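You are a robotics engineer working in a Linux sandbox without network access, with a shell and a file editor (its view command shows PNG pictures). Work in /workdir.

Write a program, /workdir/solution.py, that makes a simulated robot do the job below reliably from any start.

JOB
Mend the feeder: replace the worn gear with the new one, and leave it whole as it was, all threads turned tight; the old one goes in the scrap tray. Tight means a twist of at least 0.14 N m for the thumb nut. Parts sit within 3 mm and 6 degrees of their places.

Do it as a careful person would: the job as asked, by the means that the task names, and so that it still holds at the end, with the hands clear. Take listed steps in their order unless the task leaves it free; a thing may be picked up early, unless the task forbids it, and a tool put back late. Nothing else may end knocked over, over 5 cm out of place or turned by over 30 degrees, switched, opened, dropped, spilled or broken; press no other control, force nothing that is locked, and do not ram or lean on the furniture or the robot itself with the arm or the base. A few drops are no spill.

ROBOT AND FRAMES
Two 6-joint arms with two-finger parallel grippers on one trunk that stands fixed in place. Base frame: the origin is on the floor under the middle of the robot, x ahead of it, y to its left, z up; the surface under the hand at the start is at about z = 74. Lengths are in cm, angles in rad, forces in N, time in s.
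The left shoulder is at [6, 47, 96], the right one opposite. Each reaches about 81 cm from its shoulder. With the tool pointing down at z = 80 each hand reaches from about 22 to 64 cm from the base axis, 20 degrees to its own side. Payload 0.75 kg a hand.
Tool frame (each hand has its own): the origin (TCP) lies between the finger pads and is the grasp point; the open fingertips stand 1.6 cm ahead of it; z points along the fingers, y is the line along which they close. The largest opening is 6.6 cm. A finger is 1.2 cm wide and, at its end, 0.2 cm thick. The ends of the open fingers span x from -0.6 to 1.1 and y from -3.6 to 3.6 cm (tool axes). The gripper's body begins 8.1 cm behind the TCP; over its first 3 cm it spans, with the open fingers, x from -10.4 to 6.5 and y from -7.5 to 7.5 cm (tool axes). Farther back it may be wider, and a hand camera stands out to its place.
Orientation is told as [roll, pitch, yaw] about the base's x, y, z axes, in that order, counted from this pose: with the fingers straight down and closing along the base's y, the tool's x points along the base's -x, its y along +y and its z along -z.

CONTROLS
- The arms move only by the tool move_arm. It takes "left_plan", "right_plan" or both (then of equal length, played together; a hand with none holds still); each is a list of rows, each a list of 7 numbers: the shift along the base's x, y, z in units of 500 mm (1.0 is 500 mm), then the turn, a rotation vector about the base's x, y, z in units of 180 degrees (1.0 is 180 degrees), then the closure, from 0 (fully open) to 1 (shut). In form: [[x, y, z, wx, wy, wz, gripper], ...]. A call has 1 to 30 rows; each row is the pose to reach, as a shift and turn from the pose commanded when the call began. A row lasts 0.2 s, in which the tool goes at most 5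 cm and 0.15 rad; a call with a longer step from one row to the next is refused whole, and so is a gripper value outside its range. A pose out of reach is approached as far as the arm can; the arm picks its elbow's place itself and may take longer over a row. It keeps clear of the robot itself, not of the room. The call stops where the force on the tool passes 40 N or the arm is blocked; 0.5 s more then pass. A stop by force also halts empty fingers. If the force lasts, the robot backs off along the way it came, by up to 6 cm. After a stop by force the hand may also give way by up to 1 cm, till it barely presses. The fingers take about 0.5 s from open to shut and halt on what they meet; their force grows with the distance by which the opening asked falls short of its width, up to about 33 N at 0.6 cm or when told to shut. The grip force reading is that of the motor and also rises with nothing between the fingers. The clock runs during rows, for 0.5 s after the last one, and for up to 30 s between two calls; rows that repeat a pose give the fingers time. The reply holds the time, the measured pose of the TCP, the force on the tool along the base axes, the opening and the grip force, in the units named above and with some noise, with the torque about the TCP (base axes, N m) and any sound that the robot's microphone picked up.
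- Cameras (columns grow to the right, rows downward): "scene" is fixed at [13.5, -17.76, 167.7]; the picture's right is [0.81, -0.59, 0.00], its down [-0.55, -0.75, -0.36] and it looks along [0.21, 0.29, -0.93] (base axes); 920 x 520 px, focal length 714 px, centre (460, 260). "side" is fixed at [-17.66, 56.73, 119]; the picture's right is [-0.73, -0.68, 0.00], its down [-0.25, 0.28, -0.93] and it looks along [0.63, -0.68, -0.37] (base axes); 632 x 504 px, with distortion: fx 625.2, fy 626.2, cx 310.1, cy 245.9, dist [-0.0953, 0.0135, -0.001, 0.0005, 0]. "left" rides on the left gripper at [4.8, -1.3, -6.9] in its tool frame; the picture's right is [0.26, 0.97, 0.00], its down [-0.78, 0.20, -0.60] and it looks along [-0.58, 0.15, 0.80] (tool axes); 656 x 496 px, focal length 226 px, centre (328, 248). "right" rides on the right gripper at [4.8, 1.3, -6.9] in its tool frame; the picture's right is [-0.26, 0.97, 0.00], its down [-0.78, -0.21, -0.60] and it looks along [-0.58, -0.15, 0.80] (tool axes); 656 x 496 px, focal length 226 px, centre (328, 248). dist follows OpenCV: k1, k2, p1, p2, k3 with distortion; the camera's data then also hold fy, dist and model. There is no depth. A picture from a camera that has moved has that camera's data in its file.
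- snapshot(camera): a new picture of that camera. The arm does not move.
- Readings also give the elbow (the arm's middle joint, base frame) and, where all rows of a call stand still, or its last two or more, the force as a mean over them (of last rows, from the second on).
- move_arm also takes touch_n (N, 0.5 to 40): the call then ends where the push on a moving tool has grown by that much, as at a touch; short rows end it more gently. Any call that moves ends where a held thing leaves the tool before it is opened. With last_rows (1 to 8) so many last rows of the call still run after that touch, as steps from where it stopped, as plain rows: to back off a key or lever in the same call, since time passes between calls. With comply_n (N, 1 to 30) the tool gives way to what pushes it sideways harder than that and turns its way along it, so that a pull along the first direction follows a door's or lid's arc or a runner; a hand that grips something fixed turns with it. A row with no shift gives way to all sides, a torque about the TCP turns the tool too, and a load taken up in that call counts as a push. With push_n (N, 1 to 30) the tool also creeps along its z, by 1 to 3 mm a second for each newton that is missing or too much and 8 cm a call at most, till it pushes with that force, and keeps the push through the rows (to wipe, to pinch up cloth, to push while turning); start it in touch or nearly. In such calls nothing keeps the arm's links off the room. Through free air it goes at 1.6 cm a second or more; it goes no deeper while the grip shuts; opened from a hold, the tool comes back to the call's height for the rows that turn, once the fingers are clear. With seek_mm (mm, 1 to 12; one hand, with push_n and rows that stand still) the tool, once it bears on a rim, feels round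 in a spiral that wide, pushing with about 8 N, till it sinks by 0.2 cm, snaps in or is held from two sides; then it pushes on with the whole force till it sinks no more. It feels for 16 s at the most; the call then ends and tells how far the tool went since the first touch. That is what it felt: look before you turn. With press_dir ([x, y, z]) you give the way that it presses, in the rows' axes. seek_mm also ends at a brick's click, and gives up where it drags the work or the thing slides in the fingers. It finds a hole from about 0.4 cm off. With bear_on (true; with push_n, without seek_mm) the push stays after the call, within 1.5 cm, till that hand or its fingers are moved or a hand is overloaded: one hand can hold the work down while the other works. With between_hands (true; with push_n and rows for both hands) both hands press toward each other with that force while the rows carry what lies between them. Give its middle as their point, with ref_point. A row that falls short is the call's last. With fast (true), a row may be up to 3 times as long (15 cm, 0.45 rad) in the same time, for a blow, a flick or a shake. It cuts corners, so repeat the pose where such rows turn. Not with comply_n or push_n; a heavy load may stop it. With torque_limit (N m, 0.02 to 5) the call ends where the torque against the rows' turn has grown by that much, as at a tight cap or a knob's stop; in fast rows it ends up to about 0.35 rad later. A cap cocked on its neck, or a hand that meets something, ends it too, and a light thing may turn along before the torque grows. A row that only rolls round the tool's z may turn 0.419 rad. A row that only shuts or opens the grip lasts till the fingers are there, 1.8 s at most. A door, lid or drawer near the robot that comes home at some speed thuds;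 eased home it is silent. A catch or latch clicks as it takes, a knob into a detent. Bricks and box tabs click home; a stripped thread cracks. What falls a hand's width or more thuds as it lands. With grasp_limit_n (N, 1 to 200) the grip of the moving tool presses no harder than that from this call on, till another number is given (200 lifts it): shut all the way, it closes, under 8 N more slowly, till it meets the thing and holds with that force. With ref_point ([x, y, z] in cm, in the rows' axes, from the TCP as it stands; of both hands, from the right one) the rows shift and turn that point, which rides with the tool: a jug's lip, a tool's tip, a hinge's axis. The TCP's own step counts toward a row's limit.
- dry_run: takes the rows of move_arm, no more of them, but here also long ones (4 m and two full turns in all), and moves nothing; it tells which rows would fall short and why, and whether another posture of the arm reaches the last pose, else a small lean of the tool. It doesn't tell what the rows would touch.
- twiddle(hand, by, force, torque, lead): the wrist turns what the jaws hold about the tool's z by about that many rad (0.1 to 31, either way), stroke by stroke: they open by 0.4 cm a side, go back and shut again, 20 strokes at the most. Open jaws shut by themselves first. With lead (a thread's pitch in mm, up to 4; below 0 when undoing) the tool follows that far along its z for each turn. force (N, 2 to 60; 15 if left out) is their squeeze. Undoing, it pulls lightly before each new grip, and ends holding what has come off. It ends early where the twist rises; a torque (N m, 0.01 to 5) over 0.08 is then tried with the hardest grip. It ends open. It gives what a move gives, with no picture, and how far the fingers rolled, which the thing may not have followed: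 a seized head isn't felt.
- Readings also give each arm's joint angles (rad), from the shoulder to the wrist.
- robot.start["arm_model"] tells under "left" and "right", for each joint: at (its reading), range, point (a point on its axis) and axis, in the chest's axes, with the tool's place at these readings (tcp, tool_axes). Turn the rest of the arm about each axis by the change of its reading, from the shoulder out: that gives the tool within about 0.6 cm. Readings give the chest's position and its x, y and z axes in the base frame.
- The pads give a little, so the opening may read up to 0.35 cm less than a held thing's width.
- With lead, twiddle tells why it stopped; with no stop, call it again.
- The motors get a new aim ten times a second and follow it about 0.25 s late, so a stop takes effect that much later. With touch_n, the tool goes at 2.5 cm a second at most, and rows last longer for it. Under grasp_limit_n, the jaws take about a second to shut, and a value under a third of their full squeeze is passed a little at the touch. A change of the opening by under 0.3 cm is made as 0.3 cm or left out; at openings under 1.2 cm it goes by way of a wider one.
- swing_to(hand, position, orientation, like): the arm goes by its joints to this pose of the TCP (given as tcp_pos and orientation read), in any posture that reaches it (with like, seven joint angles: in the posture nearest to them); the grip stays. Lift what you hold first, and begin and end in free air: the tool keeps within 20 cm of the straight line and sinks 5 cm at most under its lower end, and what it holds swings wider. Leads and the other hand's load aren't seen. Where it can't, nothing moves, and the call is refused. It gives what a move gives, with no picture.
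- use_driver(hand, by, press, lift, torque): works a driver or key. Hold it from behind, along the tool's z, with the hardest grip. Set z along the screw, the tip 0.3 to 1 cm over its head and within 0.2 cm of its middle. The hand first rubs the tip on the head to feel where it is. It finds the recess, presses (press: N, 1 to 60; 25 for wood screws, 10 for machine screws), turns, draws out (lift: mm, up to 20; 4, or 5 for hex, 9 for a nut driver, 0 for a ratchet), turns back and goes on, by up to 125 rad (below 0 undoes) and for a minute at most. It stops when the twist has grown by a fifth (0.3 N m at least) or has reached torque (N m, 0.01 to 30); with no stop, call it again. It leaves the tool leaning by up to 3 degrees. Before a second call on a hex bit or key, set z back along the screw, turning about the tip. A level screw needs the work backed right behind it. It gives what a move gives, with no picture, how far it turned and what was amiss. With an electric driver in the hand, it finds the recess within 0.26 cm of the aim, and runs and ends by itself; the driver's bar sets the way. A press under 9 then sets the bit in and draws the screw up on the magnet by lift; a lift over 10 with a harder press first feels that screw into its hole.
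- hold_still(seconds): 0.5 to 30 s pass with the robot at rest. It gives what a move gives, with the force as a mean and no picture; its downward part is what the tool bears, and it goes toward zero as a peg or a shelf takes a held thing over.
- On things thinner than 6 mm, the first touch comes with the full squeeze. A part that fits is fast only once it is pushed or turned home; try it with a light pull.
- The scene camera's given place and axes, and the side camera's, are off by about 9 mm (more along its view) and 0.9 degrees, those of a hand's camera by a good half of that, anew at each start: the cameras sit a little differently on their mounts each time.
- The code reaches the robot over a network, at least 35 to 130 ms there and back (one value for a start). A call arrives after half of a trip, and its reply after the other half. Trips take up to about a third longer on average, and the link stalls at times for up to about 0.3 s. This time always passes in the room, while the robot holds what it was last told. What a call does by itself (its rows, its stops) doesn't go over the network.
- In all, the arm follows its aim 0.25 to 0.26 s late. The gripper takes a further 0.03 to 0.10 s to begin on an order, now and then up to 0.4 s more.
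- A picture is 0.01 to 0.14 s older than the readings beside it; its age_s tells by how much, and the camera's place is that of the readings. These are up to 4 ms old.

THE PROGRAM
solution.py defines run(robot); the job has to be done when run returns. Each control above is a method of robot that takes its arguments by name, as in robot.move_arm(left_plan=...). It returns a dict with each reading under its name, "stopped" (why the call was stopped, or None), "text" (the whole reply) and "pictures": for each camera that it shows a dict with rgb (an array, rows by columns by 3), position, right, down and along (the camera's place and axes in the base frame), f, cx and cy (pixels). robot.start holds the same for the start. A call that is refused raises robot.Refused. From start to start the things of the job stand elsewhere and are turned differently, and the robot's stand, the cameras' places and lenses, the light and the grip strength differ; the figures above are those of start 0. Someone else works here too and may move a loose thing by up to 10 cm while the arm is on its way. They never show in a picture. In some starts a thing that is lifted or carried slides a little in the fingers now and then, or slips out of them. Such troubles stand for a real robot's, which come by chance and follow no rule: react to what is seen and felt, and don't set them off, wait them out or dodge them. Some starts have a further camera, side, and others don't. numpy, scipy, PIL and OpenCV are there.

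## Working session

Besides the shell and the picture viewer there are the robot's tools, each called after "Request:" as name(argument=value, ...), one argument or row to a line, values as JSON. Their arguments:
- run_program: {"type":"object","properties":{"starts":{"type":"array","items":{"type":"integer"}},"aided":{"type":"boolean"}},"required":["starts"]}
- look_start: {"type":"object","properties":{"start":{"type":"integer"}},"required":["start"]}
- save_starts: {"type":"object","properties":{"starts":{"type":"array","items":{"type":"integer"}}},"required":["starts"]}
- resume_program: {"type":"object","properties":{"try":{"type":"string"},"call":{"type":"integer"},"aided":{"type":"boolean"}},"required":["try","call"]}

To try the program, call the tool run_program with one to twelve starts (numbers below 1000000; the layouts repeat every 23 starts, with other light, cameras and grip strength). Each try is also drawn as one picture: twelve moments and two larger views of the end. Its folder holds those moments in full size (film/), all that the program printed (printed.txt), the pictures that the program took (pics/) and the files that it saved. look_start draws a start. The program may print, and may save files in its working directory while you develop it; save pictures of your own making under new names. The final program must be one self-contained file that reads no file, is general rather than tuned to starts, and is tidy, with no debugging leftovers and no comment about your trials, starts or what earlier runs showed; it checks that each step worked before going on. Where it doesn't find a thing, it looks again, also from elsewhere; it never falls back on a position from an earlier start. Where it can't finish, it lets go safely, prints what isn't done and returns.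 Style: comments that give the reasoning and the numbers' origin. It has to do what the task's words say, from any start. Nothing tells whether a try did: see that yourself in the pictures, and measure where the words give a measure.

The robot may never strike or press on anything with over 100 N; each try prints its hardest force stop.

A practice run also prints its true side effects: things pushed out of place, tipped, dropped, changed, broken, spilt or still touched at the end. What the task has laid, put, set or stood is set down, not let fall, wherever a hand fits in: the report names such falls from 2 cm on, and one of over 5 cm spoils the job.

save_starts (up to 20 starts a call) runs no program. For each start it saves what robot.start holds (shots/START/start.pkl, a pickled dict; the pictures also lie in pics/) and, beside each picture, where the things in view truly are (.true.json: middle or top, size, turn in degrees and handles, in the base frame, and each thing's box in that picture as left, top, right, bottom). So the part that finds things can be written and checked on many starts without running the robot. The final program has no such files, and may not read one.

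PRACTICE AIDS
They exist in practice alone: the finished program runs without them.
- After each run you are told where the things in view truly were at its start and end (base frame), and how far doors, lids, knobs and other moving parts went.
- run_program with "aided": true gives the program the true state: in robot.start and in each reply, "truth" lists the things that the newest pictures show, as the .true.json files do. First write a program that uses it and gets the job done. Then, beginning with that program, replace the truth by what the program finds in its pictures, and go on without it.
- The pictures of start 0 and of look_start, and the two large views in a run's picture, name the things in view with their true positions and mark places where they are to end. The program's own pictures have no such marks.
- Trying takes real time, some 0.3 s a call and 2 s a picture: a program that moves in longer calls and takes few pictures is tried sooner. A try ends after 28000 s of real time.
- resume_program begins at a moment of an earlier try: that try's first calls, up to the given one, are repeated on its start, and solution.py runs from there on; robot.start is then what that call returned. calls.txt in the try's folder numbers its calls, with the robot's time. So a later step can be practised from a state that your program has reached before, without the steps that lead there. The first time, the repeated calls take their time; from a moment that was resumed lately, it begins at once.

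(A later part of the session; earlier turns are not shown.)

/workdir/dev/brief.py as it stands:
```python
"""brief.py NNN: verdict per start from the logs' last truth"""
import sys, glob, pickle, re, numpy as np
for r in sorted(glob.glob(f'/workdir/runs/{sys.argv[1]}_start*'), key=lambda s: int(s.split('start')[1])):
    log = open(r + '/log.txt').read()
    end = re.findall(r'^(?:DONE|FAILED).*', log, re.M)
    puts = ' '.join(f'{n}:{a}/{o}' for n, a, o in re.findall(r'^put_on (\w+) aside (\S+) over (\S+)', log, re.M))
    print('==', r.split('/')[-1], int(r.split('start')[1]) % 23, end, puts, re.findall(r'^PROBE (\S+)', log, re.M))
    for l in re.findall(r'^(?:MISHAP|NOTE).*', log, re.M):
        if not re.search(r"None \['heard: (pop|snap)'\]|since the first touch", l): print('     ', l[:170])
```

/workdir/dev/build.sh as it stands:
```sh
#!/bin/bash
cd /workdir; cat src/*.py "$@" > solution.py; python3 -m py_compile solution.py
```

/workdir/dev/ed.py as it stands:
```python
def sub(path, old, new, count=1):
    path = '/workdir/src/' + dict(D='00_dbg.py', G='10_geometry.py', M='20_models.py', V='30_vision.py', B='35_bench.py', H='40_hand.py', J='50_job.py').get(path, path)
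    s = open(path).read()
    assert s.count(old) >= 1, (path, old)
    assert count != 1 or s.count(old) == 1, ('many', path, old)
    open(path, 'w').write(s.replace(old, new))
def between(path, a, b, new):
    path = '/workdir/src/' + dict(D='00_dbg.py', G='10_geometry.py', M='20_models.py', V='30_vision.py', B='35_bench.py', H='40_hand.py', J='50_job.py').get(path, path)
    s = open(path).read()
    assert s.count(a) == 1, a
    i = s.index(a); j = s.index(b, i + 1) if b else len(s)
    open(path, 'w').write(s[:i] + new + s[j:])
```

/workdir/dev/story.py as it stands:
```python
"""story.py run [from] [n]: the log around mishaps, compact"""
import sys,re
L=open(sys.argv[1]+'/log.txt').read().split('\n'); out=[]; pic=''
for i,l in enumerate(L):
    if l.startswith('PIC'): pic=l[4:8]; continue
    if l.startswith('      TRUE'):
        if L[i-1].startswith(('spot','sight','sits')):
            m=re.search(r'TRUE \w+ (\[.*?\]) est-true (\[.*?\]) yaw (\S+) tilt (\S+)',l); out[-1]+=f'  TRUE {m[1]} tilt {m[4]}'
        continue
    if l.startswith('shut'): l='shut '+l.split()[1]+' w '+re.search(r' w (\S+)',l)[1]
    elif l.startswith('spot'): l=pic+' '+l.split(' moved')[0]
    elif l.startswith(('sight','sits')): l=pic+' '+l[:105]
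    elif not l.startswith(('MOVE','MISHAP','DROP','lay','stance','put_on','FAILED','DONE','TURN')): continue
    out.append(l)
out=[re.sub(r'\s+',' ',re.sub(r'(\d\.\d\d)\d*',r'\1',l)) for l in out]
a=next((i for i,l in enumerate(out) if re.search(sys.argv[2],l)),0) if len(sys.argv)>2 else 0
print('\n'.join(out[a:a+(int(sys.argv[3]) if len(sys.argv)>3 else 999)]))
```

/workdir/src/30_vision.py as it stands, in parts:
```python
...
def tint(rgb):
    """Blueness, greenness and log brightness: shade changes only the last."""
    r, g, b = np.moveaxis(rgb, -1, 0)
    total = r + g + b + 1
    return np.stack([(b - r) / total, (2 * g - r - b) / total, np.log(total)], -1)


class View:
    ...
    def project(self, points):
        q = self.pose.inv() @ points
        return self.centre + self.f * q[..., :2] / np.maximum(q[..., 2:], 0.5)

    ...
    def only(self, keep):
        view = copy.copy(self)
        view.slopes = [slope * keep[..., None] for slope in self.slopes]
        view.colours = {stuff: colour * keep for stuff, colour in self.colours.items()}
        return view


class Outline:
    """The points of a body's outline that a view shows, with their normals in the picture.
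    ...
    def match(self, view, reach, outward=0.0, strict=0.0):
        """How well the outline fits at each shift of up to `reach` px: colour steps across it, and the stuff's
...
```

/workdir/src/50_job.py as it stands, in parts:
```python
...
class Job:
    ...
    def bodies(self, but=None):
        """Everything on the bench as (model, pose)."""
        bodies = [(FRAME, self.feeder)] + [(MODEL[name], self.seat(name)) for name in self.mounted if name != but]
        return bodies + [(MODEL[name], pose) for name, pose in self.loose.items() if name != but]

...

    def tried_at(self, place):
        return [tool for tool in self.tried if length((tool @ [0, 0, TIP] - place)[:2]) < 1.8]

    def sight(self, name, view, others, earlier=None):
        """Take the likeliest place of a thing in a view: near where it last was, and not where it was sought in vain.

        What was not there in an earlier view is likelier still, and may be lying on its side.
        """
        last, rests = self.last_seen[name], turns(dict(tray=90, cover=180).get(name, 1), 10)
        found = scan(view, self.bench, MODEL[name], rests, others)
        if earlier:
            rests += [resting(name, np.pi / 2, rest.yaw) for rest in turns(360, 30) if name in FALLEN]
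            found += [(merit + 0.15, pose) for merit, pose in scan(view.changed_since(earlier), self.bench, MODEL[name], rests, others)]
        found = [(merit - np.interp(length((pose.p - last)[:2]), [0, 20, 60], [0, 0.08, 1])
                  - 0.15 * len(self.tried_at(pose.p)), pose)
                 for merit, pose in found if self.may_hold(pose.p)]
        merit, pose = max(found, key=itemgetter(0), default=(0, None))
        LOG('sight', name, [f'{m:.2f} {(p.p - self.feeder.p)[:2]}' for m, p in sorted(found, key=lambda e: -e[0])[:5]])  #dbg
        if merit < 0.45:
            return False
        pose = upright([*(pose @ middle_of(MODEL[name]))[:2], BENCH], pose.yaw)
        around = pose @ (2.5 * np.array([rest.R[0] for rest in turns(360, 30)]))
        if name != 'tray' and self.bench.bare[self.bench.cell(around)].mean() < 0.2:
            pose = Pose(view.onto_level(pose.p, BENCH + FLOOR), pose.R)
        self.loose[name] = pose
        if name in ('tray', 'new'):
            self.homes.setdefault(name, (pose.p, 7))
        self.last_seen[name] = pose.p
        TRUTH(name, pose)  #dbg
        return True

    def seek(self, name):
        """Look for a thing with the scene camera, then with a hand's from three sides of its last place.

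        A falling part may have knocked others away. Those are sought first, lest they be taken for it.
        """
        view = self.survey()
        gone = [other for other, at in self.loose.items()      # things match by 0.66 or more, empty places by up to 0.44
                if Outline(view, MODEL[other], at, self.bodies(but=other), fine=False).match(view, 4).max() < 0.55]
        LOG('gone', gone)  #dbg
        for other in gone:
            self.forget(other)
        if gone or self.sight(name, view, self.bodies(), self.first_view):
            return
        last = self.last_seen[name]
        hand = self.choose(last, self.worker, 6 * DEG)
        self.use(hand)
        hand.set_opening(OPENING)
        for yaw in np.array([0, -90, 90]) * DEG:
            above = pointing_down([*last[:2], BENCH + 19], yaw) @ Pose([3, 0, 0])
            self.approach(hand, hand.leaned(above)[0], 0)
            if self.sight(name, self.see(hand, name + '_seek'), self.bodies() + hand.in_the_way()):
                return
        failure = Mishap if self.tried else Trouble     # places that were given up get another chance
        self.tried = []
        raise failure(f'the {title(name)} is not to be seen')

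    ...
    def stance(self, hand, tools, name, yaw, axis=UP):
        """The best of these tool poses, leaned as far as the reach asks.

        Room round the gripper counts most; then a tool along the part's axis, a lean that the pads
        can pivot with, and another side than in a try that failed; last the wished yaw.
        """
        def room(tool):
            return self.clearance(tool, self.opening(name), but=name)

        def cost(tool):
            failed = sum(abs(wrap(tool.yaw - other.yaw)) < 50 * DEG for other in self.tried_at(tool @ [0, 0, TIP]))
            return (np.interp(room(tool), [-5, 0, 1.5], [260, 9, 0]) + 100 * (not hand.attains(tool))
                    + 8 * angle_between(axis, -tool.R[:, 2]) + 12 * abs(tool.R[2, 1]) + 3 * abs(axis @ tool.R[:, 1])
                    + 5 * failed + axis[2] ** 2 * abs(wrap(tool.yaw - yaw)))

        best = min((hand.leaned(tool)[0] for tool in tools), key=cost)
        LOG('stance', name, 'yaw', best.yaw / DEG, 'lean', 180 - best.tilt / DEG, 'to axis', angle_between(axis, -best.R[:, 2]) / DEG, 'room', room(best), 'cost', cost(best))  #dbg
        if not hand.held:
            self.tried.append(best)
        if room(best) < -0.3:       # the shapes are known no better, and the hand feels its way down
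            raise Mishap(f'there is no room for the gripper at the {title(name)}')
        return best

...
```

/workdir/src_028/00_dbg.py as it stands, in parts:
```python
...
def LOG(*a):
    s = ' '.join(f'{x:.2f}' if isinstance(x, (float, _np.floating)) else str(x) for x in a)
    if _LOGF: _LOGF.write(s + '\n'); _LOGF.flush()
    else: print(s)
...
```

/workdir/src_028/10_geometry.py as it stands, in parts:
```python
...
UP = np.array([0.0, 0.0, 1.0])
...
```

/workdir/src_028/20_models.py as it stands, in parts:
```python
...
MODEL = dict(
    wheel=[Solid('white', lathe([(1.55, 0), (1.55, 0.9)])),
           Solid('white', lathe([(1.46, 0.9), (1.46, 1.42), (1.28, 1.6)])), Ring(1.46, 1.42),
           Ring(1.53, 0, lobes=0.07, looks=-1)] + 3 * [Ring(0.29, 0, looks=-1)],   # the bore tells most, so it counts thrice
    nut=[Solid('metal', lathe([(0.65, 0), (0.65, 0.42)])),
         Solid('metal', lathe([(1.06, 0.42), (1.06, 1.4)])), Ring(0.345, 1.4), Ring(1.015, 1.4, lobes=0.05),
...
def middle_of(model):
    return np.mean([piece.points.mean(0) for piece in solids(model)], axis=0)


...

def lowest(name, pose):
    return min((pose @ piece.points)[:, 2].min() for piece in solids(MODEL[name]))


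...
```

```bash
cd /workdir/dev; python3 - <<'E'
from ed import sub, between
sub('M',"""def lowest(name""","""# Log brightness of the grey parts against the bench's, in scene pictures, with 0.15 or so to spare.
SHADES = dict(wheel=(0.05, np.inf), nut=(-0.7, np.inf), worn=(-np.inf, -0.35))


def lowest(name""")
sub('J',"""    def tried_at(self""","""    def shade_fits(self, view, name, pose):
        pixel = view.project(pose @ middle_of(MODEL[name]) + 0.4 * UP)
        shade = np.median(tint(cv2.getRectSubPix(view.smooth, (9, 9), tuple(pixel)))[..., 2]) - self.bench.colour[2]
        darkest, brightest = SHADES.get(name, (-np.inf, np.inf))
        return darkest < shade < brightest

    def shows(self, view, name):
        \"\"\"Whether a scene picture has a loose thing at its place. It would match by 0.66 or more, bare bench by up to 0.44.\"\"\"
        outline = Outline(view, MODEL[name], self.loose[name], self.bodies(but=name), fine=False)
        return outline.match(view, 4).max() > 0.55 and self.shade_fits(view, name, self.loose[name])

    def tried_at(self""")
between('J',"        gone = [other","        LOG('gone'","""        gone = [other for other in self.loose if not self.shows(view, other)]
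""")
sub('J',"""MODEL[name], rests, others)]
        found = [(merit - np""","""MODEL[name], rests, others)]
            found = [(merit, pose) for merit, pose in found if self.shade_fits(view, name, pose)]
        found = [(merit - np""")
sub('J',"What was not there in an earlier view is likelier","What was not there in an earlier scene picture is likelier")
sub('J',"""        if not hand.held:
            self.tried.append(best)
        if room(best) < -0.3:       # the shapes are known no better, and the hand feels its way down
""","""        if not hand.held:
            self.tried.append(best)
        # The shapes are known to some millimetres only. As the hand feels its way down, each try may dare more.
        if room(best) < -0.3 * max(len(self.tried), 1):
""")
E
cd ..; dev/build.sh
```

```text
(no output)
```

Request:
run_program(
  starts=[1078,1079,1080,1081,1082,1083,1084,1085,1086,1087,1088,1089],
  aided=true,
)

```text
start 1078: the program ran to its end; ended at 781 s after 680 calls; force stops 0; side effects: none; picture: runs/031_start1078/film.png
truly, at the start (base frame, cm): new gear middle [35.3, 14.2, 75.4], turned -120.0 degrees; feeder cover middle [46.0, 10.0, 81.6], turned -90.0 degrees; thumb nut middle [46.0, 6.7, 82.7], turned -90.0 degrees; feed wheel middle [46.0, 10.0, 83.2], turned -90.0 degrees; worn gear middle [46.0, 10.0, 80.0], turned -90.0 degrees; scrap tray top [51.8, -1.9, 74.4], turned -93.0 degrees; spares dish middle [35.3, 14.2, 74.6], turned -120.0 degrees; scrap tray middle [51.8, -1.9, 75.1], turned -93.0 degrees; blue fuse middle [42.5, 40.2, 75.8], turned -90.0 degrees; terminal block middle [48.0, 40.2, 75.8], turned -90.0 degrees
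truly, at the end (base frame, cm): new gear middle [46.0, 10.0, 80.0], turned -120.0 degrees; feeder cover middle [46.1, 10.0, 81.6], turned -90.0 degrees; thumb nut middle [46.0, 6.7, 82.7], turned 140.0 degrees; feed wheel middle [46.0, 10.0, 83.2], turned -104.0 degrees; worn gear middle [51.1, -2.6, 75.4], turned -89.0 degrees; scrap tray top [51.8, -1.9, 74.4], turned -93.0 degrees; red fuse middle [42.5, 45.8, 75.8], turned -90.0 degrees; blue fuse middle [42.5, 40.2, 75.8], turned -90.0 degrees; terminal block middle [48.0, 45.8, 75.8], turned -90.0 degrees; fan bridge middle [32.0, 64.0, 74.7], turned -87.0 degrees; terminal block middle [48.0, 40.2, 75.8], turned -90.0 degrees; module stand middle [48.0, 43.0, 74.7], turned -90.0 degrees; memory card middle [53.5, 43.0, 76.2], turned -90.0 degrees; printer controller middle [48.5, 64.0, 76.5], turned -90.0 degrees; spares dish middle [35.3, 14.2, 74.6], turned -120.0 degrees
Trying again: the worn gear slipped out of the fingers.

start 1079: the program ran to its end; ended at 670 s after 660 calls; force stops 0; side effects: none; picture: runs/031_start1079/film.png
truly, at the start (base frame, cm): new gear middle [45.1, 16.6, 75.4], turned -121.0 degrees; feeder cover middle [46.0, 5.0, 81.6], turned -90.0 degrees; thumb nut middle [46.0, 1.7, 82.7], turned -90.0 degrees; feed wheel middle [46.0, 5.0, 83.2], turned -90.0 degrees; worn gear middle [46.0, 5.0, 80.0], turned -90.0 degrees; scrap tray top [32.7, -4.5, 74.4], turned -102.0 degrees; spares dish middle [45.1, 16.6, 74.6], turned -121.0 degrees; scrap tray middle [32.7, -4.5, 75.1], turned -102.0 degrees; blue fuse middle [42.5, 35.2, 75.8], turned -90.0 degrees; terminal block middle [48.0, 35.2, 75.8], turned -90.0 degrees; red fuse middle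 [42.5, 40.8, 75.8], turned -90.0 degrees; module stand middle [48.0, 38.0, 74.7], turned -90.0 degrees; terminal block middle [48.0, 40.8, 75.8], turned -90.0 degrees; memory card middle [53.5, 38.0, 76.2], turned -90.0 degrees; feeder leaflet middle [67.9, -0.1, 87.3], turned -95.0 degrees
truly, at the end (base frame, cm): new gear middle [46.0, 5.0, 80.0], turned -121.0 degrees; feeder cover middle [45.9, 5.1, 81.6], turned -90.0 degrees; thumb nut middle [46.0, 1.7, 82.7], turned -149.0 degrees; feed wheel middle [46.0, 5.0, 83.2], turned -88.0 degrees; worn gear middle [32.8, -4.4, 75.4], turned -89.0 degrees; scrap tray top [32.7, -4.5, 74.4], turned -102.0 degrees; red fuse middle [42.5, 40.8, 75.8], turned -90.0 degrees; fan bridge middle [32.0, 59.0, 74.7], turned -87.0 degrees; blue fuse middle [42.5, 35.2, 75.8], turned -90.0 degrees; terminal block middle [48.0, 40.8, 75.8], turned -90.0 degrees; terminal block middle [48.0, 35.2, 75.8], turned -90.0 degrees; module stand middle [48.0, 38.0, 74.7], turned -90.0 degrees; memory card middle [53.5, 38.0, 76.2], turned -90.0 degrees; printer controller middle [48.5, 59.0, 76.5], turned -90.0 degrees; spares dish middle [45.0, 16.6, 74.6], turned -121.0 degrees; stepper driver middle [43.5, 76.6, 75.7], turned -86.0 degrees

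start 1080: the program ran to its end; ended at 728 s after 697 calls; force stops 0; side effects: none; picture: runs/031_start1080/film.png
truly, at the start (base frame, cm): new gear middle [33.4, 16.1, 75.4], turned -73.0 degrees; feeder cover middle [46.0, 10.0, 81.6], turned -90.0 degrees; thumb nut middle [46.0, 6.7, 82.7], turned -90.0 degrees; feed wheel middle [46.0, 10.0, 83.2], turned -90.0 degrees; worn gear middle [46.0, 10.0, 80.0], turned -90.0 degrees; scrap tray top [50.2, -1.9, 74.4], turned 55.0 degrees; spares dish middle [33.4, 16.1, 74.6], turned -73.0 degrees; scrap tray middle [50.2, -1.9, 75.1], turned 55.0 degrees; blue fuse middle [42.5, 40.2, 75.8], turned -90.0 degrees; terminal block middle [48.0, 40.2, 75.8], turned -90.0 degrees; red fuse middle [42.5, 45.8, 75.8], turned -90.0 degrees; module stand middle [48.0, 43.0, 74.7], turned -90.0 degrees; terminal block middle [48.0, 45.8, 75.8], turned -90.0 degrees; memory card middle [53.5, 43.0, 76.2], turned -90.0 degrees; feeder leaflet middle [71.4, 14.5, 87.3], turned -89.0 degrees
truly, at the end (base frame, cm): new gear middle [46.0, 10.0, 80.0], turned -74.0 degrees; feeder cover middle [46.0, 10.0, 81.6], turned -90.0 degrees; thumb nut middle [46.0, 6.7, 82.7], turned -178.0 degrees; feed wheel middle [46.0, 10.0, 83.2], turned -88.0 degrees; worn gear middle [49.5, -2.7, 75.4], turned -98.0 degrees; scrap tray top [50.2, -1.9, 74.4], turned 55.0 degrees; red fuse middle [42.5, 45.8, 75.8], turned -90.0 degrees; blue fuse middle [42.5, 40.2, 75.8], turned -90.0 degrees; terminal block middle [48.0, 45.8, 75.8], turned -90.0 degrees; terminal block middle [48.0, 40.2, 75.8], turned -90.0 degrees; fan bridge middle [32.0, 64.0, 74.7], turned -87.0 degrees; module stand middle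 [48.0, 43.0, 74.7], turned -90.0 degrees; memory card middle [53.5, 43.0, 76.2], turned -90.0 degrees; spares dish middle [33.4, 16.1, 74.6], turned -73.0 degrees; printer controller middle [48.5, 64.0, 76.5], turned -90.0 degrees

start 1081: the program ran to its end; ended at 716 s after 687 calls; force stops 0; side effects: none; picture: runs/031_start1081/film.png
truly, at the start (base frame, cm): new gear middle [28.9, 13.4, 75.4], turned -53.0 degrees; feeder cover middle [41.0, 5.0, 81.6], turned -90.0 degrees; thumb nut middle [41.0, 1.7, 82.7], turned -90.0 degrees; feed wheel middle [41.0, 5.0, 83.2], turned -90.0 degrees; worn gear middle [41.0, 5.0, 80.0], turned -90.0 degrees; scrap tray top [41.4, -10.9, 74.4], turned -109.0 degrees; scrap tray middle [41.4, -10.9, 75.1], turned -109.0 degrees; spares dish middle [28.9, 13.4, 74.6], turned -53.0 degrees; feeder leaflet middle [62.1, 1.6, 87.3], turned -91.0 degrees; blue fuse middle [37.5, 35.2, 75.8], turned -90.0 degrees; terminal block middle [43.0, 35.2, 75.8], turned -90.0 degrees; red fuse middle [37.5, 40.8, 75.8], turned -90.0 degrees; module stand middle [43.0, 38.0, 74.7], turned -90.0 degrees; terminal block middle [43.0, 40.8, 75.8], turned -90.0 degrees
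truly, at the end (base frame, cm): new gear middle [41.0, 5.0, 80.0], turned -53.0 degrees; feeder cover middle [41.1, 5.0, 81.6], turned -90.0 degrees; thumb nut middle [41.0, 1.7, 82.7], turned -152.0 degrees; feed wheel middle [41.0, 5.0, 83.2], turned -90.0 degrees; worn gear middle [41.5, -10.6, 75.4], turned -89.0 degrees; scrap tray top [41.6, -10.7, 74.4], turned -109.0 degrees; red fuse middle [37.5, 40.8, 75.8], turned -90.0 degrees; blue fuse middle [37.5, 35.2, 75.8], turned -90.0 degrees; terminal block middle [43.0, 40.8, 75.8], turned -90.0 degrees; fan bridge middle [27.0, 59.0, 74.7], turned -87.0 degrees; terminal block middle [43.0, 35.2, 75.8], turned -90.0 degrees; module stand middle [43.0, 38.0, 74.7], turned -90.0 degrees; memory card middle [48.5, 38.0, 76.2], turned -90.0 degrees; printer controller middle [43.5, 59.0, 76.5], turned -90.0 degrees; spares dish middle [28.9, 13.4, 74.6], turned -53.0 degrees
Trying again: the thumb nut is not where it was.

start 1082: the program ran to its end; ended at 683 s after 627 calls; force stops 0; side effects: none; picture: runs/031_start1082/film.png
truly, at the start (base frame, cm): new gear middle [54.4, 24.4, 75.4], turned -99.0 degrees; feeder cover middle [51.0, 10.0, 81.6], turned -90.0 degrees; thumb nut middle [51.0, 6.7, 82.7], turned -90.0 degrees; feed wheel middle [51.0, 10.0, 83.2], turned -90.0 degrees; worn gear middle [51.0, 10.0, 80.0], turned -90.0 degrees; scrap tray top [39.7, 18.2, 74.4], turned 70.0 degrees; scrap tray middle [39.7, 18.2, 75.1], turned 70.0 degrees; blue fuse middle [47.5, 40.2, 75.8], turned -90.0 degrees; red fuse middle [47.5, 45.8, 75.8], turned -90.0 degrees; terminal block middle [53.0, 40.2, 75.8], turned -90.0 degrees; terminal block middle [53.0,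 45.8, 75.8], turned -90.0 degrees; spares dish middle [54.4, 24.4, 74.6], turned -99.0 degrees; module stand middle [53.0, 43.0, 74.7], turned -90.0 degrees; memory card middle [58.5, 43.0, 76.2], turned -90.0 degrees; feeder leaflet middle [72.9, 7.3, 87.3], turned -87.0 degrees
truly, at the end (base frame, cm): new gear middle [51.0, 10.0, 80.0], turned -99.0 degrees; feeder cover middle [51.0, 9.9, 81.6], turned -89.0 degrees; thumb nut middle [51.0, 6.7, 82.7], turned -149.0 degrees; feed wheel middle [51.0, 10.0, 83.2], turned -94.0 degrees; worn gear middle [39.7, 18.1, 75.4], turned -90.0 degrees; scrap tray top [39.7, 18.2, 74.4], turned 70.0 degrees; blue fuse middle [47.5, 40.2, 75.8], turned -90.0 degrees; red fuse middle [47.5, 45.8, 75.8], turned -90.0 degrees; terminal block middle [53.0, 40.2, 75.8], turned -90.0 degrees; fan bridge middle [37.0, 64.0, 74.7], turned -87.0 degrees; terminal block middle [53.0, 45.8, 75.8], turned -90.0 degrees; module stand middle [53.0, 43.0, 74.7], turned -90.0 degrees; scrap tray middle [39.7, 18.2, 75.1], turned 70.0 degrees; memory card middle [58.5, 43.0, 76.2], turned -90.0 degrees; spares dish middle [54.5, 24.4, 74.6], turned -99.0 degrees; printer controller middle [53.5, 64.0, 76.5], turned -90.0 degrees

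start 1083: the program ran to its end; ended at 665 s after 603 calls; force stops 0; side effects: none; picture: runs/031_start1083/film.png
truly, at the start (base frame, cm): new gear middle [33.4, 24.8, 75.4], turned -58.0 degrees; feeder cover middle [41.0, 15.0, 81.6], turned -90.0 degrees; thumb nut middle [41.0, 11.7, 82.7], turned -90.0 degrees; feed wheel middle [41.0, 15.0, 83.2], turned -90.0 degrees; worn gear middle [41.0, 15.0, 80.0], turned -90.0 degrees; scrap tray top [34.8, 4.7, 74.4], turned -79.0 degrees; scrap tray middle [34.8, 4.7, 75.1], turned -79.0 degrees; blue fuse middle [37.5, 45.2, 75.8], turned -90.0 degrees; spares dish middle [33.4, 24.8, 74.6], turned -58.0 degrees; terminal block middle [43.0, 45.2, 75.8], turned -90.0 degrees; red fuse middle [37.5, 50.8, 75.8], turned -90.0 degrees; terminal block middle [43.0, 50.8, 75.8], turned -90.0 degrees; module stand middle [43.0, 48.0, 74.7], turned -90.0 degrees; memory card middle [48.5, 48.0, 76.2], turned -90.0 degrees; feeder leaflet middle [65.9, 22.3, 87.3], turned -90.0 degrees
truly, at the end (base frame, cm): new gear middle [41.0, 15.0, 80.0], turned -58.0 degrees; feeder cover middle [41.0, 15.0, 81.6], turned -90.0 degrees; thumb nut middle [41.0, 11.7, 82.7], turned 161.0 degrees; feed wheel middle [41.0, 15.0, 83.2], turned -90.0 degrees; worn gear middle [34.7, 4.6, 75.4], turned -89.0 degrees; scrap tray top [34.8, 4.7, 74.4], turned -79.0 degrees; blue fuse middle [37.5, 45.2, 75.8], turned -90.0 degrees; red fuse middle [37.5, 50.8, 75.8], turned -90.0 degrees; terminal block middle [43.0, 45.2, 75.8], turned -90.0 degrees; terminal block middle [43.0, 50.8, 75.8], turned -90.0 degrees; module stand middle [43.0, 48.0, 74.7], turned -90.0 degrees; memory card middle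 [48.5, 48.0, 76.2], turned -90.0 degrees; spares dish middle [33.4, 24.8, 74.6], turned -58.0 degrees; fan bridge middle [27.0, 69.0, 74.7], turned -87.0 degrees; printer controller middle [43.5, 69.0, 76.5], turned -90.0 degrees

start 1084: the program ran to its end; ended at 638 s after 614 calls; force stops 0; side effects: none; picture: runs/031_start1084/film.png
truly, at the start (base frame, cm): new gear middle [37.9, 21.8, 75.4], turned -74.0 degrees; feeder cover middle [46.0, 15.0, 81.6], turned -90.0 degrees; thumb nut middle [46.0, 11.7, 82.7], turned -90.0 degrees; feed wheel middle [46.0, 15.0, 83.2], turned -90.0 degrees; worn gear middle [46.0, 15.0, 80.0], turned -90.0 degrees; scrap tray top [48.8, 2.4, 74.4], turned 43.0 degrees; spares dish middle [37.9, 21.8, 74.6], turned -74.0 degrees; blue fuse middle [42.5, 45.2, 75.8], turned -90.0 degrees; terminal block middle [48.0, 45.2, 75.8], turned -90.0 degrees; scrap tray middle [48.8, 2.4, 75.1], turned 43.0 degrees; red fuse middle [42.5, 50.8, 75.8], turned -90.0 degrees; module stand middle [48.0, 48.0, 74.7], turned -90.0 degrees; memory card middle [53.5, 48.0, 76.2], turned -90.0 degrees; terminal block middle [48.0, 50.8, 75.8], turned -90.0 degrees; feeder leaflet middle [69.9, 16.1, 87.3], turned -93.0 degrees
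truly, at the end (base frame, cm): new gear middle [46.0, 15.0, 80.0], turned -75.0 degrees; feeder cover middle [46.0, 15.0, 81.6], turned -90.0 degrees; thumb nut middle [46.0, 11.7, 82.7], turned -179.0 degrees; feed wheel middle [46.0, 15.0, 83.2], turned -88.0 degrees; worn gear middle [48.1, 2.9, 75.4], turned -30.0 degrees; scrap tray top [48.8, 2.4, 74.4], turned 43.0 degrees; blue fuse middle [42.5, 45.2, 75.8], turned -90.0 degrees; red fuse middle [42.5, 50.8, 75.8], turned -90.0 degrees; terminal block middle [48.0, 45.2, 75.8], turned -90.0 degrees; terminal block middle [48.0, 50.8, 75.8], turned -90.0 degrees; module stand middle [48.0, 48.0, 74.7], turned -90.0 degrees; memory card middle [53.5, 48.0, 76.2], turned -90.0 degrees; fan bridge middle [32.0, 69.0, 74.7], turned -87.0 degrees; spares dish middle [37.8, 21.8, 74.6], turned -74.0 degrees; printer controller middle [48.5, 69.0, 76.5], turned -90.0 degrees

start 1085: the program ran to its end; ended at 763 s after 678 calls; force stops 0; side effects: none; picture: runs/031_start1085/film.png
truly, at the start (base frame, cm): new gear middle [27.4, 14.5, 75.4], turned -111.0 degrees; feeder cover middle [41.0, 0.0, 81.6], turned -90.0 degrees; thumb nut middle [41.0, -3.3, 82.7], turned -90.0 degrees; feed wheel middle [41.0, 0.0, 83.2], turned -90.0 degrees; worn gear middle [41.0, 0.0, 80.0], turned -90.0 degrees; scrap tray top [40.6, -13.6, 74.4], turned -106.0 degrees; scrap tray middle [40.6, -13.6, 75.1], turned -106.0 degrees; spares dish middle [27.4, 14.5, 74.6], turned -111.0 degrees; blue fuse middle [37.5, 30.2, 75.8], turned -90.0 degrees; terminal block middle [43.0, 30.2, 75.8], turned -90.0 degrees; feeder leaflet middle [61.7, -0.4, 87.3], turned -90.0 degrees; red fuse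 middle [37.5, 35.8, 75.8], turned -90.0 degrees; module stand middle [43.0, 33.0, 74.7], turned -90.0 degrees; terminal block middle [43.0, 35.8, 75.8], turned -90.0 degrees; memory card middle [48.5, 33.0, 76.2], turned -90.0 degrees
truly, at the end (base frame, cm): new gear middle [41.0, 0.0, 80.0], turned -143.0 degrees; feeder cover middle [41.0, 0.0, 81.6], turned -90.0 degrees; thumb nut middle [41.0, -3.3, 82.7], turned 78.0 degrees; feed wheel middle [41.0, 0.0, 83.2], turned -89.0 degrees; worn gear middle [40.6, -13.5, 75.4], turned -92.0 degrees; scrap tray top [40.8, -13.5, 74.4], turned -106.0 degrees; fan bridge middle [27.0, 54.0, 74.7], turned -87.0 degrees; red fuse middle [37.5, 35.8, 75.8], turned -90.0 degrees; terminal block middle [43.0, 35.8, 75.8], turned -90.0 degrees; blue fuse middle [37.5, 30.2, 75.8], turned -90.0 degrees; printer controller middle [43.5, 54.0, 76.5], turned -90.0 degrees; module stand middle [43.0, 33.0, 74.7], turned -90.0 degrees; terminal block middle [43.0, 30.2, 75.8], turned -90.0 degrees; memory card middle [48.5, 33.0, 76.2], turned -90.0 degrees; antistatic pad middle [44.0, 74.0, 74.3], turned -90.0 degrees; scrap tray middle [40.8, -13.5, 75.1], turned -106.0 degrees

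start 1086: the program ran to its end; ended at 715 s after 643 calls; force stops 0; side effects: none; picture: runs/031_start1086/film.png
truly, at the start (base frame, cm): new gear middle [28.0, 16.0, 75.4], turned -65.0 degrees; feeder cover middle [41.0, 5.0, 81.6], turned -90.0 degrees; thumb nut middle [41.0, 1.7, 82.7], turned -90.0 degrees; feed wheel middle [41.0, 5.0, 83.2], turned -90.0 degrees; worn gear middle [41.0, 5.0, 80.0], turned -90.0 degrees; scrap tray top [31.5, 1.2, 74.4], turned -85.0 degrees; scrap tray middle [31.5, 1.2, 75.1], turned -85.0 degrees; blue fuse middle [37.5, 35.2, 75.8], turned -90.0 degrees; terminal block middle [43.0, 35.2, 75.8], turned -90.0 degrees; red fuse middle [37.5, 40.8, 75.8], turned -90.0 degrees; memory card middle [48.5, 38.0, 76.2], turned -90.0 degrees; terminal block middle [43.0, 40.8, 75.8], turned -90.0 degrees; module stand middle [43.0, 38.0, 74.7], turned -90.0 degrees; spares dish middle [28.0, 16.0, 74.6], turned -65.0 degrees; feeder leaflet middle [64.0, 6.4, 87.3], turned -100.0 degrees; printer controller middle [43.5, 59.0, 76.5], turned -90.0 degrees
truly, at the end (base frame, cm): new gear middle [41.0, 5.0, 80.0], turned -65.0 degrees; feeder cover middle [41.0, 5.0, 81.6], turned -90.0 degrees; thumb nut middle [41.0, 1.7, 82.7], turned -175.0 degrees; feed wheel middle [41.0, 5.0, 83.2], turned -89.0 degrees; worn gear middle [31.5, 1.2, 75.4], turned -90.0 degrees; scrap tray top [31.5, 1.2, 74.4], turned -85.0 degrees; red fuse middle [37.5, 40.8, 75.8], turned -90.0 degrees; blue fuse middle [37.5, 35.2, 75.8], turned -90.0 degrees; fan bridge middle [27.0, 59.0, 74.7], turned -87.0 degrees; terminal block middle [43.0, 40.8, 75.8], turned -90.0 degrees; terminal block middle [43.0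, 35.2, 75.8], turned -90.0 degrees; module stand middle [43.0, 38.0, 74.7], turned -90.0 degrees; memory card middle [48.5, 38.0, 76.2], turned -90.0 degrees; printer controller middle [43.5, 59.0, 76.5], turned -90.0 degrees; spares dish middle [28.0, 16.0, 74.6], turned -65.0 degrees; stepper driver middle [38.5, 76.6, 75.7], turned -86.0 degrees

start 1087: the program ran to its end; ended at 737 s after 662 calls; force stops 0; side effects: none; picture: runs/031_start1087/film.png
truly, at the start (base frame, cm): new gear middle [31.1, 19.7, 75.4], turned -78.0 degrees; feeder cover middle [46.0, 10.0, 81.6], turned -90.0 degrees; thumb nut middle [46.0, 6.7, 82.7], turned -90.0 degrees; feed wheel middle [46.0, 10.0, 83.2], turned -90.0 degrees; worn gear middle [46.0, 10.0, 80.0], turned -90.0 degrees; scrap tray top [44.4, -4.7, 74.4], turned -63.0 degrees; scrap tray middle [44.4, -4.7, 75.1], turned -63.0 degrees; blue fuse middle [42.5, 40.2, 75.8], turned -90.0 degrees; terminal block middle [48.0, 40.2, 75.8], turned -90.0 degrees; red fuse middle [42.5, 45.8, 75.8], turned -90.0 degrees; terminal block middle [48.0, 45.8, 75.8], turned -90.0 degrees; memory card middle [53.5, 43.0, 76.2], turned -90.0 degrees; module stand middle [48.0, 43.0, 74.7], turned -90.0 degrees; spares dish middle [31.1, 19.7, 74.6], turned -78.0 degrees; printer controller middle [48.5, 64.0, 76.5], turned -90.0 degrees; feeder leaflet middle [71.9, 10.8, 87.3], turned -89.0 degrees
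truly, at the end (base frame, cm): new gear middle [46.0, 10.0, 80.0], turned -78.0 degrees; feeder cover middle [46.1, 10.0, 81.6], turned -90.0 degrees; thumb nut middle [46.0, 6.7, 82.7], turned -177.0 degrees; feed wheel middle [46.0, 10.0, 83.2], turned -89.0 degrees; worn gear middle [44.3, -4.5, 75.4], turned -88.0 degrees; scrap tray top [44.4, -4.6, 74.4], turned -63.0 degrees; red fuse middle [42.5, 45.8, 75.8], turned -90.0 degrees; blue fuse middle [42.5, 40.2, 75.8], turned -90.0 degrees; fan bridge middle [32.0, 64.0, 74.7], turned -87.0 degrees; terminal block middle [48.0, 45.8, 75.8], turned -90.0 degrees; terminal block middle [48.0, 40.2, 75.8], turned -90.0 degrees; module stand middle [48.0, 43.0, 74.7], turned -90.0 degrees; memory card middle [53.5, 43.0, 76.2], turned -90.0 degrees; spares dish middle [31.1, 19.7, 74.6], turned -78.0 degrees; printer controller middle [48.5, 64.0, 76.5], turned -90.0 degrees

start 1088: the program ran to its end; ended at 805 s after 767 calls; force stops 0; side effects: none; picture: runs/031_start1088/film.png
truly, at the start (base frame, cm): new gear middle [36.7, 10.0, 75.4], turned -57.0 degrees; feeder cover middle [46.0, -5.0, 81.6], turned -90.0 degrees; thumb nut middle [46.0, -8.3, 82.7], turned -90.0 degrees; feed wheel middle [46.0, -5.0, 83.2], turned -90.0 degrees; worn gear middle [46.0, -5.0, 80.0], turned -90.0 degrees; scrap tray top [41.6, -19.6, 74.4], turned 142.0 degrees; spares dish middle [36.7, 10.0, 74.6], turned -57.0 degrees; scrap tray middle [41.6, -19.6, 75.1], turned 142.0 degrees; blue fuse middle [42.5, 25.2, 75.8], turned -90.0 degrees; terminal block middle [48.0, 25.2, 75.8], turned -90.0 degrees; red fuse middle [42.5, 30.8, 75.8], turned -90.0 degrees; module stand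 middle [48.0, 28.0, 74.7], turned -90.0 degrees; terminal block middle [48.0, 30.8, 75.8], turned -90.0 degrees; memory card middle [53.5, 28.0, 76.2], turned -90.0 degrees; feeder leaflet middle [66.2, -10.9, 87.3], turned -92.0 degrees
truly, at the end (base frame, cm): new gear middle [46.0, -5.0, 80.0], turned -61.0 degrees; feeder cover middle [46.0, -5.0, 81.6], turned -90.0 degrees; thumb nut middle [46.0, -8.3, 82.7], turned 88.0 degrees; feed wheel middle [46.0, -5.0, 83.2], turned -90.0 degrees; worn gear middle [41.5, -19.4, 75.4], turned -90.0 degrees; scrap tray top [41.6, -19.6, 74.4], turned 142.0 degrees; fan bridge middle [32.0, 49.0, 74.7], turned -87.0 degrees; red fuse middle [42.5, 30.8, 75.8], turned -90.0 degrees; printer controller middle [48.5, 49.0, 76.5], turned -90.0 degrees; blue fuse middle [42.5, 25.2, 75.8], turned -90.0 degrees; terminal block middle [48.0, 30.8, 75.8], turned -90.0 degrees; module stand middle [48.0, 28.0, 74.7], turned -90.0 degrees; terminal block middle [48.0, 25.2, 75.8], turned -90.0 degrees; scrap tray middle [41.6, -19.6, 75.1], turned 142.0 degrees; memory card middle [53.5, 28.0, 76.2], turned -90.0 degrees; spares dish middle [36.7, 10.0, 74.6], turned -57.0 degrees
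Trying again: the thumb nut has given way when tried.

start 1089: the program ran to its end; ended at 739 s after 650 calls; force stops 0; side effects: none; picture: runs/031_start1089/film.png
truly, at the start (base frame, cm): new gear middle [30.3, 11.9, 75.4], turned -108.0 degrees; feeder cover middle [41.0, 0.0, 81.6], turned -90.0 degrees; thumb nut middle [41.0, -3.3, 82.7], turned -90.0 degrees; feed wheel middle [41.0, 0.0, 83.2], turned -90.0 degrees; worn gear middle [41.0, 0.0, 80.0], turned -90.0 degrees; scrap tray top [35.7, -16.1, 74.4], turned -76.0 degrees; spares dish middle [30.3, 11.9, 74.6], turned -108.0 degrees; blue fuse middle [37.5, 30.2, 75.8], turned -90.0 degrees; terminal block middle [43.0, 30.2, 75.8], turned -90.0 degrees; red fuse middle [37.5, 35.8, 75.8], turned -90.0 degrees; module stand middle [43.0, 33.0, 74.7], turned -90.0 degrees; scrap tray middle [35.7, -16.1, 75.1], turned -76.0 degrees; terminal block middle [43.0, 35.8, 75.8], turned -90.0 degrees; memory card middle [48.5, 33.0, 76.2], turned -90.0 degrees; feeder leaflet middle [66.6, 1.1, 87.3], turned -89.0 degrees
truly, at the end (base frame, cm): new gear middle [41.0, 0.0, 80.0], turned -108.0 degrees; feeder cover middle [41.0, 0.0, 81.6], turned -90.0 degrees; thumb nut middle [41.0, -3.3, 82.7], turned 64.0 degrees; feed wheel middle [41.0, 0.0, 83.2], turned -91.0 degrees; worn gear middle [35.6, -16.0, 75.4], turned -90.0 degrees; scrap tray top [35.7, -16.1, 74.4], turned -76.0 degrees; red fuse middle [37.5, 35.8, 75.8], turned -90.0 degrees; fan bridge middle [27.0, 54.0, 74.7], turned -87.0 degrees; terminal block middle [43.0, 35.8, 75.8], turned -90.0 degrees; blue fuse middle [37.5, 30.2, 75.8], turned -90.0 degrees; printer controller middle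 [43.5, 54.0, 76.5], turned -90.0 degrees; terminal block middle [43.0, 30.2, 75.8], turned -90.0 degrees; module stand middle [43.0, 33.0, 74.7], turned -90.0 degrees; memory card middle [48.5, 33.0, 76.2], turned -90.0 degrees; scrap tray middle [35.7, -16.1, 75.1], turned -76.0 degrees; spares dish middle [30.3, 11.9, 74.6], turned -108.0 degrees
```

```bash
cd /workdir; cp -r src src_031; python3 dev/brief.py 031 | cut -c1-190; grep -B16 'MISHAP the thumb nut has given' runs/031_start1088/log.txt | grep 'screw\|PROBE\|sits\|shut' | cut -c1-130;  grep 'screw' runs/031_start1088/log.txt | awk '{print $2,$3,$7}' | tail -62 | tr '\n' ';'
```

```text
== 031_start1078 20 ['DONE #680'] new:0.08/-0.12 cover:0.09/-0.08 nut:0.08/-0.13 wheel:0.02/-0.01 ['0.23']
      NOTE 236 left stopped in row 13 (left hand): the held thing left the tool; the commanded pose is now the measured one ['stopped in row 13 (left hand): the held thing left
      MISHAP the worn gear slipped out of the fingers #236
== 031_start1079 21 ['DONE #660'] new:0.02/0.00 cover:0.07/-0.04 nut:0.11/-0.09 wheel:0.10/-0.01 ['0.25']
== 031_start1080 22 ['DONE #697'] new:0.04/-0.07 cover:0.05/-0.05 nut:0.11/0.16 wheel:0.03/0.01 ['0.18']
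== 031_start1081 0 ['DONE #687'] new:0.12/-0.11 cover:0.09/-0.01 nut:0.04/0.02 wheel:0.02/-0.00 ['0.19']
      MISHAP the thumb nut is not where it was #422
== 031_start1082 1 ['DONE #627'] new:0.03/-0.02 cover:0.12/1.47 cover:0.02/0.12 nut:0.19/-0.13 wheel:0.06/0.59 wheel:0.05/0.08 ['0.23']
== 031_start1083 2 ['DONE #603'] new:0.07/-0.04 cover:0.09/0.46 cover:0.07/-0.01 nut:0.04/-0.03 wheel:0.07/0.72 wheel:0.08/0.05 ['0.23']
== 031_start1084 3 ['DONE #614'] new:0.07/-0.08 cover:0.07/-0.01 nut:0.03/-0.05 wheel:0.04/0.01 ['0.17']
== 031_start1085 4 ['DONE #678'] new:0.05/0.05 cover:0.05/0.11 nut:0.04/0.01 wheel:0.04/0.05 ['0.28']
== 031_start1086 5 ['DONE #643'] new:0.10/-0.01 cover:0.28/2.24 cover:0.05/0.04 nut:0.26/0.45 nut:0.14/0.03 wheel:0.06/0.05 ['0.22']
== 031_start1087 6 ['DONE #662'] new:0.05/0.03 cover:0.06/0.02 nut:0.08/0.32 nut:0.04/0.02 wheel:0.21/0.91 wheel:0.06/0.12 ['0.17']
== 031_start1088 7 ['DONE #767'] new:0.07/4.15 new:0.27/3.02 new:0.15/4.16 new:0.02/-0.01 cover:0.07/0.10 nut:0.05/0.01 wheel:0.02/0.01 ['0.14', '0.20']
      MISHAP the thumb nut has given way when tried #630
== 031_start1089 8 ['DONE #650'] new:0.08/0.01 cover:0.05/0.05 nut:0.08/0.13 wheel:0.05/0.66 wheel:0.09/0.01 ['0.25']
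shut #619 p [ 0.15 -3.28  8.42] off [0.14 0.02] lean [ 0.4 -0.7] B 4.7 F [4 3] tw -0.05 w 2.08 q2 1.02 lead [ 5 -9 -4 -2  7 -7]
  screw #620 1.99 tw 0.27 over 0.15 w 2.07 B 6.0 z 8.41
  screw #621 1.94 tw 0.28 over 0.17 w 2.07 B 3.1 z 8.41
  screw #622 1.89 tw 0.25 over 0.14 w 2.06 B 3.3 z 8.41
  screw #623 1.84 tw 0.25 over 0.14 w 2.05 B 3.2 z 8.40
PROBE 0.14
#510 38.77 0.00;#511 37.77 0.02;#512 36.77 0.00;#513 35.77 -0.01;#514 34.77 0.00;#515 34.07 0.02;#523 33.07 -0.00;#524 32.07 -0.03;#525 31.07 -0.00;#526 30.07 0.04;#527 29.07 0.02;#528 28.35 0.01;#535 27.35 -0.01;#536 26.35 0.01;#537 25.35 -0.02;#538 24.35 0.03;#539 23.35 0.04;#540 22.64 -0.00;#546 21.64 -0.03;#547 20.64 -0.02;#548 19.64 -0.03;#549 18.64 -0.02;#550 17.64 0.02;#551 16.92 0.00;#560 15.92 -0.00;#561 14.92 0.01;#562 13.92 0.03;#563 12.92 0.02;#564 11.92 -0.01;#565 11.21 0.00;#572 10.21 -0.01;#573 9.21 -0.04;#574 8.21 0.02;#575 7.21 -0.00;#576 6.21 0.01;#577 5.96 0.01;#578 5.71 -0.03;#579 5.49 -0.04;#587 5.24 0.00;#588 4.99 0.06;#589 4.74 0.01;#590 4.49 -0.00;#591 4.24 -0.02;#592 3.99 -0.01;#593 3.74 -0.00;#594 3.49 -0.01;#595 3.24 -0.03;#596 2.99 -0.01;#597 2.74 -0.02;#598 2.49 0.02;#599 2.24 0.14;#600 2.14 0.23;#601 2.04 0.30;#620 1.99 0.15;#621 1.94 0.17;#622 1.89 0.14;#623 1.84 0.14;#658 1.59 0.20;#659 1.49 0.32;#660 1.39 0.34;#679 1.34 0.20;
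```

```bash
cd /workdir; grep -il 'crack' runs/0*/log.txt | head; awk '/MOVE put on new/{f=1} f' runs/031_start1088/log.txt | awk '/MOVE put on cover/{exit} {print}' | grep 'TRUE\|put_on\|^held\|stance\|felt\|NOTE' | cut -c1-200 | tail -32; python3 dev/story.py runs/031_start1078 'slipped' 9 | cut -c1-160
```

```text
stance new yaw -89.81 lean 0.00 to axis 0.00 room 3.50 cost 0.00
      TRUE new [-9.3  15.    0.41] est-true [-0.27 -0.17  0.06] yaw -57.00 tilt 0 est tilt 0.00
      TRUE new [-9.3  15.    0.41] est-true [-0.28 -0.14  0.12] yaw -57.00 tilt 0 est tilt 0.00
held new 0.92 78 [ 0.04 -0.01  0.09  0.21  0.89 -0.03] | 0.91 77 [ 0.06 -0.    0.08  0.03  1.13 -0.04]
      TRUE new [-15.8    7.2    2.61] est-true [-0.15 -0.21  0.02] yaw -58.00 tilt 1 est tilt 0.46
      TRUE new [-15.8    7.     0.01] est-true [-0.21 -0.13  0.  ] yaw -57.00 tilt 0 est tilt 0.00
stance new yaw -89.81 lean 0.00 to axis 0.00 room 2.21 cost 0.00
      TRUE new [-15.8    7.     0.01] est-true [-0.13  0.01  0.08] yaw -57.00 tilt 0 est tilt 0.00
      TRUE new [-15.8    7.     0.01] est-true [-0.11 -0.02  0.03] yaw -57.00 tilt 0 est tilt 0.00
held new 0.88 65 [-0.1  -0.03  0.21 -0.4  -4.42 -0.04] | 0.93 74 [ 0.19 -0.02 -0.    0.06  0.79 -0.  ]
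      TRUE new [ 0.1   0.   11.81] est-true [-0.06 -0.27 -0.23] yaw -58.00 tilt 1 est tilt 4.65
held new 0.85 62 [-0.   -0.01  0.03  0.11  0.26 -0.05] | 0.88 71 [ 0.28  0.   -0.19  0.55  4.82  0.01]
      TRUE new [-0.1   0.3  10.21] est-true [ 0.02 -0.28 -0.23] yaw -58.00 tilt 2 est tilt 2.82
held new 0.92 67 [-0.02 -0.    0.02  0.01  0.11 -0.04] | 0.98 79 [ 0.29  0.01 -0.22  0.41  4.94  0.01]
      TRUE new [0.   0.2  9.41] est-true [-0.02 -0.26 -0.26] yaw -57.00 tilt 4 est tilt 0.19
put_on new aside 0.07 over 4.15
NOTE 339 right stopped in row 2 (right hand): it sank and bears again, or is held from two sides; the commanded pose is now the measured one ['the right tool went since the first touch: [-0.04, -0.3, 
felt #339 p [ 0.06 -0.3   7.98] off  lean [-0.3 -0.9] B 7.9 F [3 4] tw -0.00 w 1.47 q2 0.95 lead [0 0 0 0 0 0]
held new 0.92 70 [ 0.02  0.   -0.06 -0.03  0.04 -0.01] | 1.00 81 [ 0.29  0.01 -0.27  0.53  4.28  0.02]
      TRUE new [0.   0.   8.31] est-true [-0.04 -0.28 -0.29] yaw -59.00 tilt 4 est tilt 0.99
put_on new aside 0.27 over 3.02
held new 0.83 63 [-0.05 -0.01  0.08 -0.04 -0.46 -0.03] | 0.91 75 [ 0.26  0.   -0.17  0.38  4.35  0.  ]
      TRUE new [ 0.    0.1  10.41] est-true [-0.09 -0.31 -0.33] yaw -59.00 tilt 4 est tilt 0.16
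held new 0.91 68 [ 0.01  0.01 -0.05 -0.01 -0.24 -0.  ] | 0.94 75 [ 0.31  0.01 -0.27  0.56  4.53  0.03]
      TRUE new [0.   0.4  9.41] est-true [ 0.   -0.25 -0.25] yaw -59.00 tilt 4 est tilt 0.78
put_on new aside 0.15 over 4.16
NOTE 365 right stopped in row 2 (right hand): it sank and bears again, or is held from two sides; the commanded pose is now the measured one ['the right tool went since the first touch: [0.0, -0.41, -
felt #365 p [ 0.1  -0.25  4.64] off  lean [-0.3 -1.1] B 7.4 F [1 2] tw -0.01 w 1.46 q2 1.00 lead [0 0 0 0 0 0]
held new 0.90 55 [ 0.22  0.03 -0.34  0.09  0.69  0.01] | 0.90 55 [ 0.22  0.03 -0.34  0.09  0.69  0.01]
      TRUE new [0.   0.   5.01] est-true [ 0.   -0.05 -0.02] yaw -61.00 tilt 0 est tilt 1.76
put_on new aside 0.02 over -0.01
      TRUE new [0.   0.   5.01] est-true [ 0.04 -0.    0.17] yaw -61.00 tilt 0 est tilt 0.34
MISHAP the worn gear slipped out of the fingers #236
MOVE get clear of worn #236
MOVE find worn #240
MOVE find wheel #243
k019 sight wheel ['0.94 [ -5.95 -12.45]', '0.75 [ -5.95 -12.45]', '0.31 [-11.95 8.06]', '0.30 [-9.77 0.35]' TRUE [ -6. -12.3 -0. ] tilt 0
MOVE find worn #244
k020 sight worn ['1.00 [-13.89 -11.67]', '0.82 [-13.89 -11.67]'] TRUE [-13.8 -11.5 0.01] tilt 0
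MOVE scrap worn #245
stance worn yaw -89.92 lean 0.00 to axis 0.00 room 3.60 cost 0.00
```

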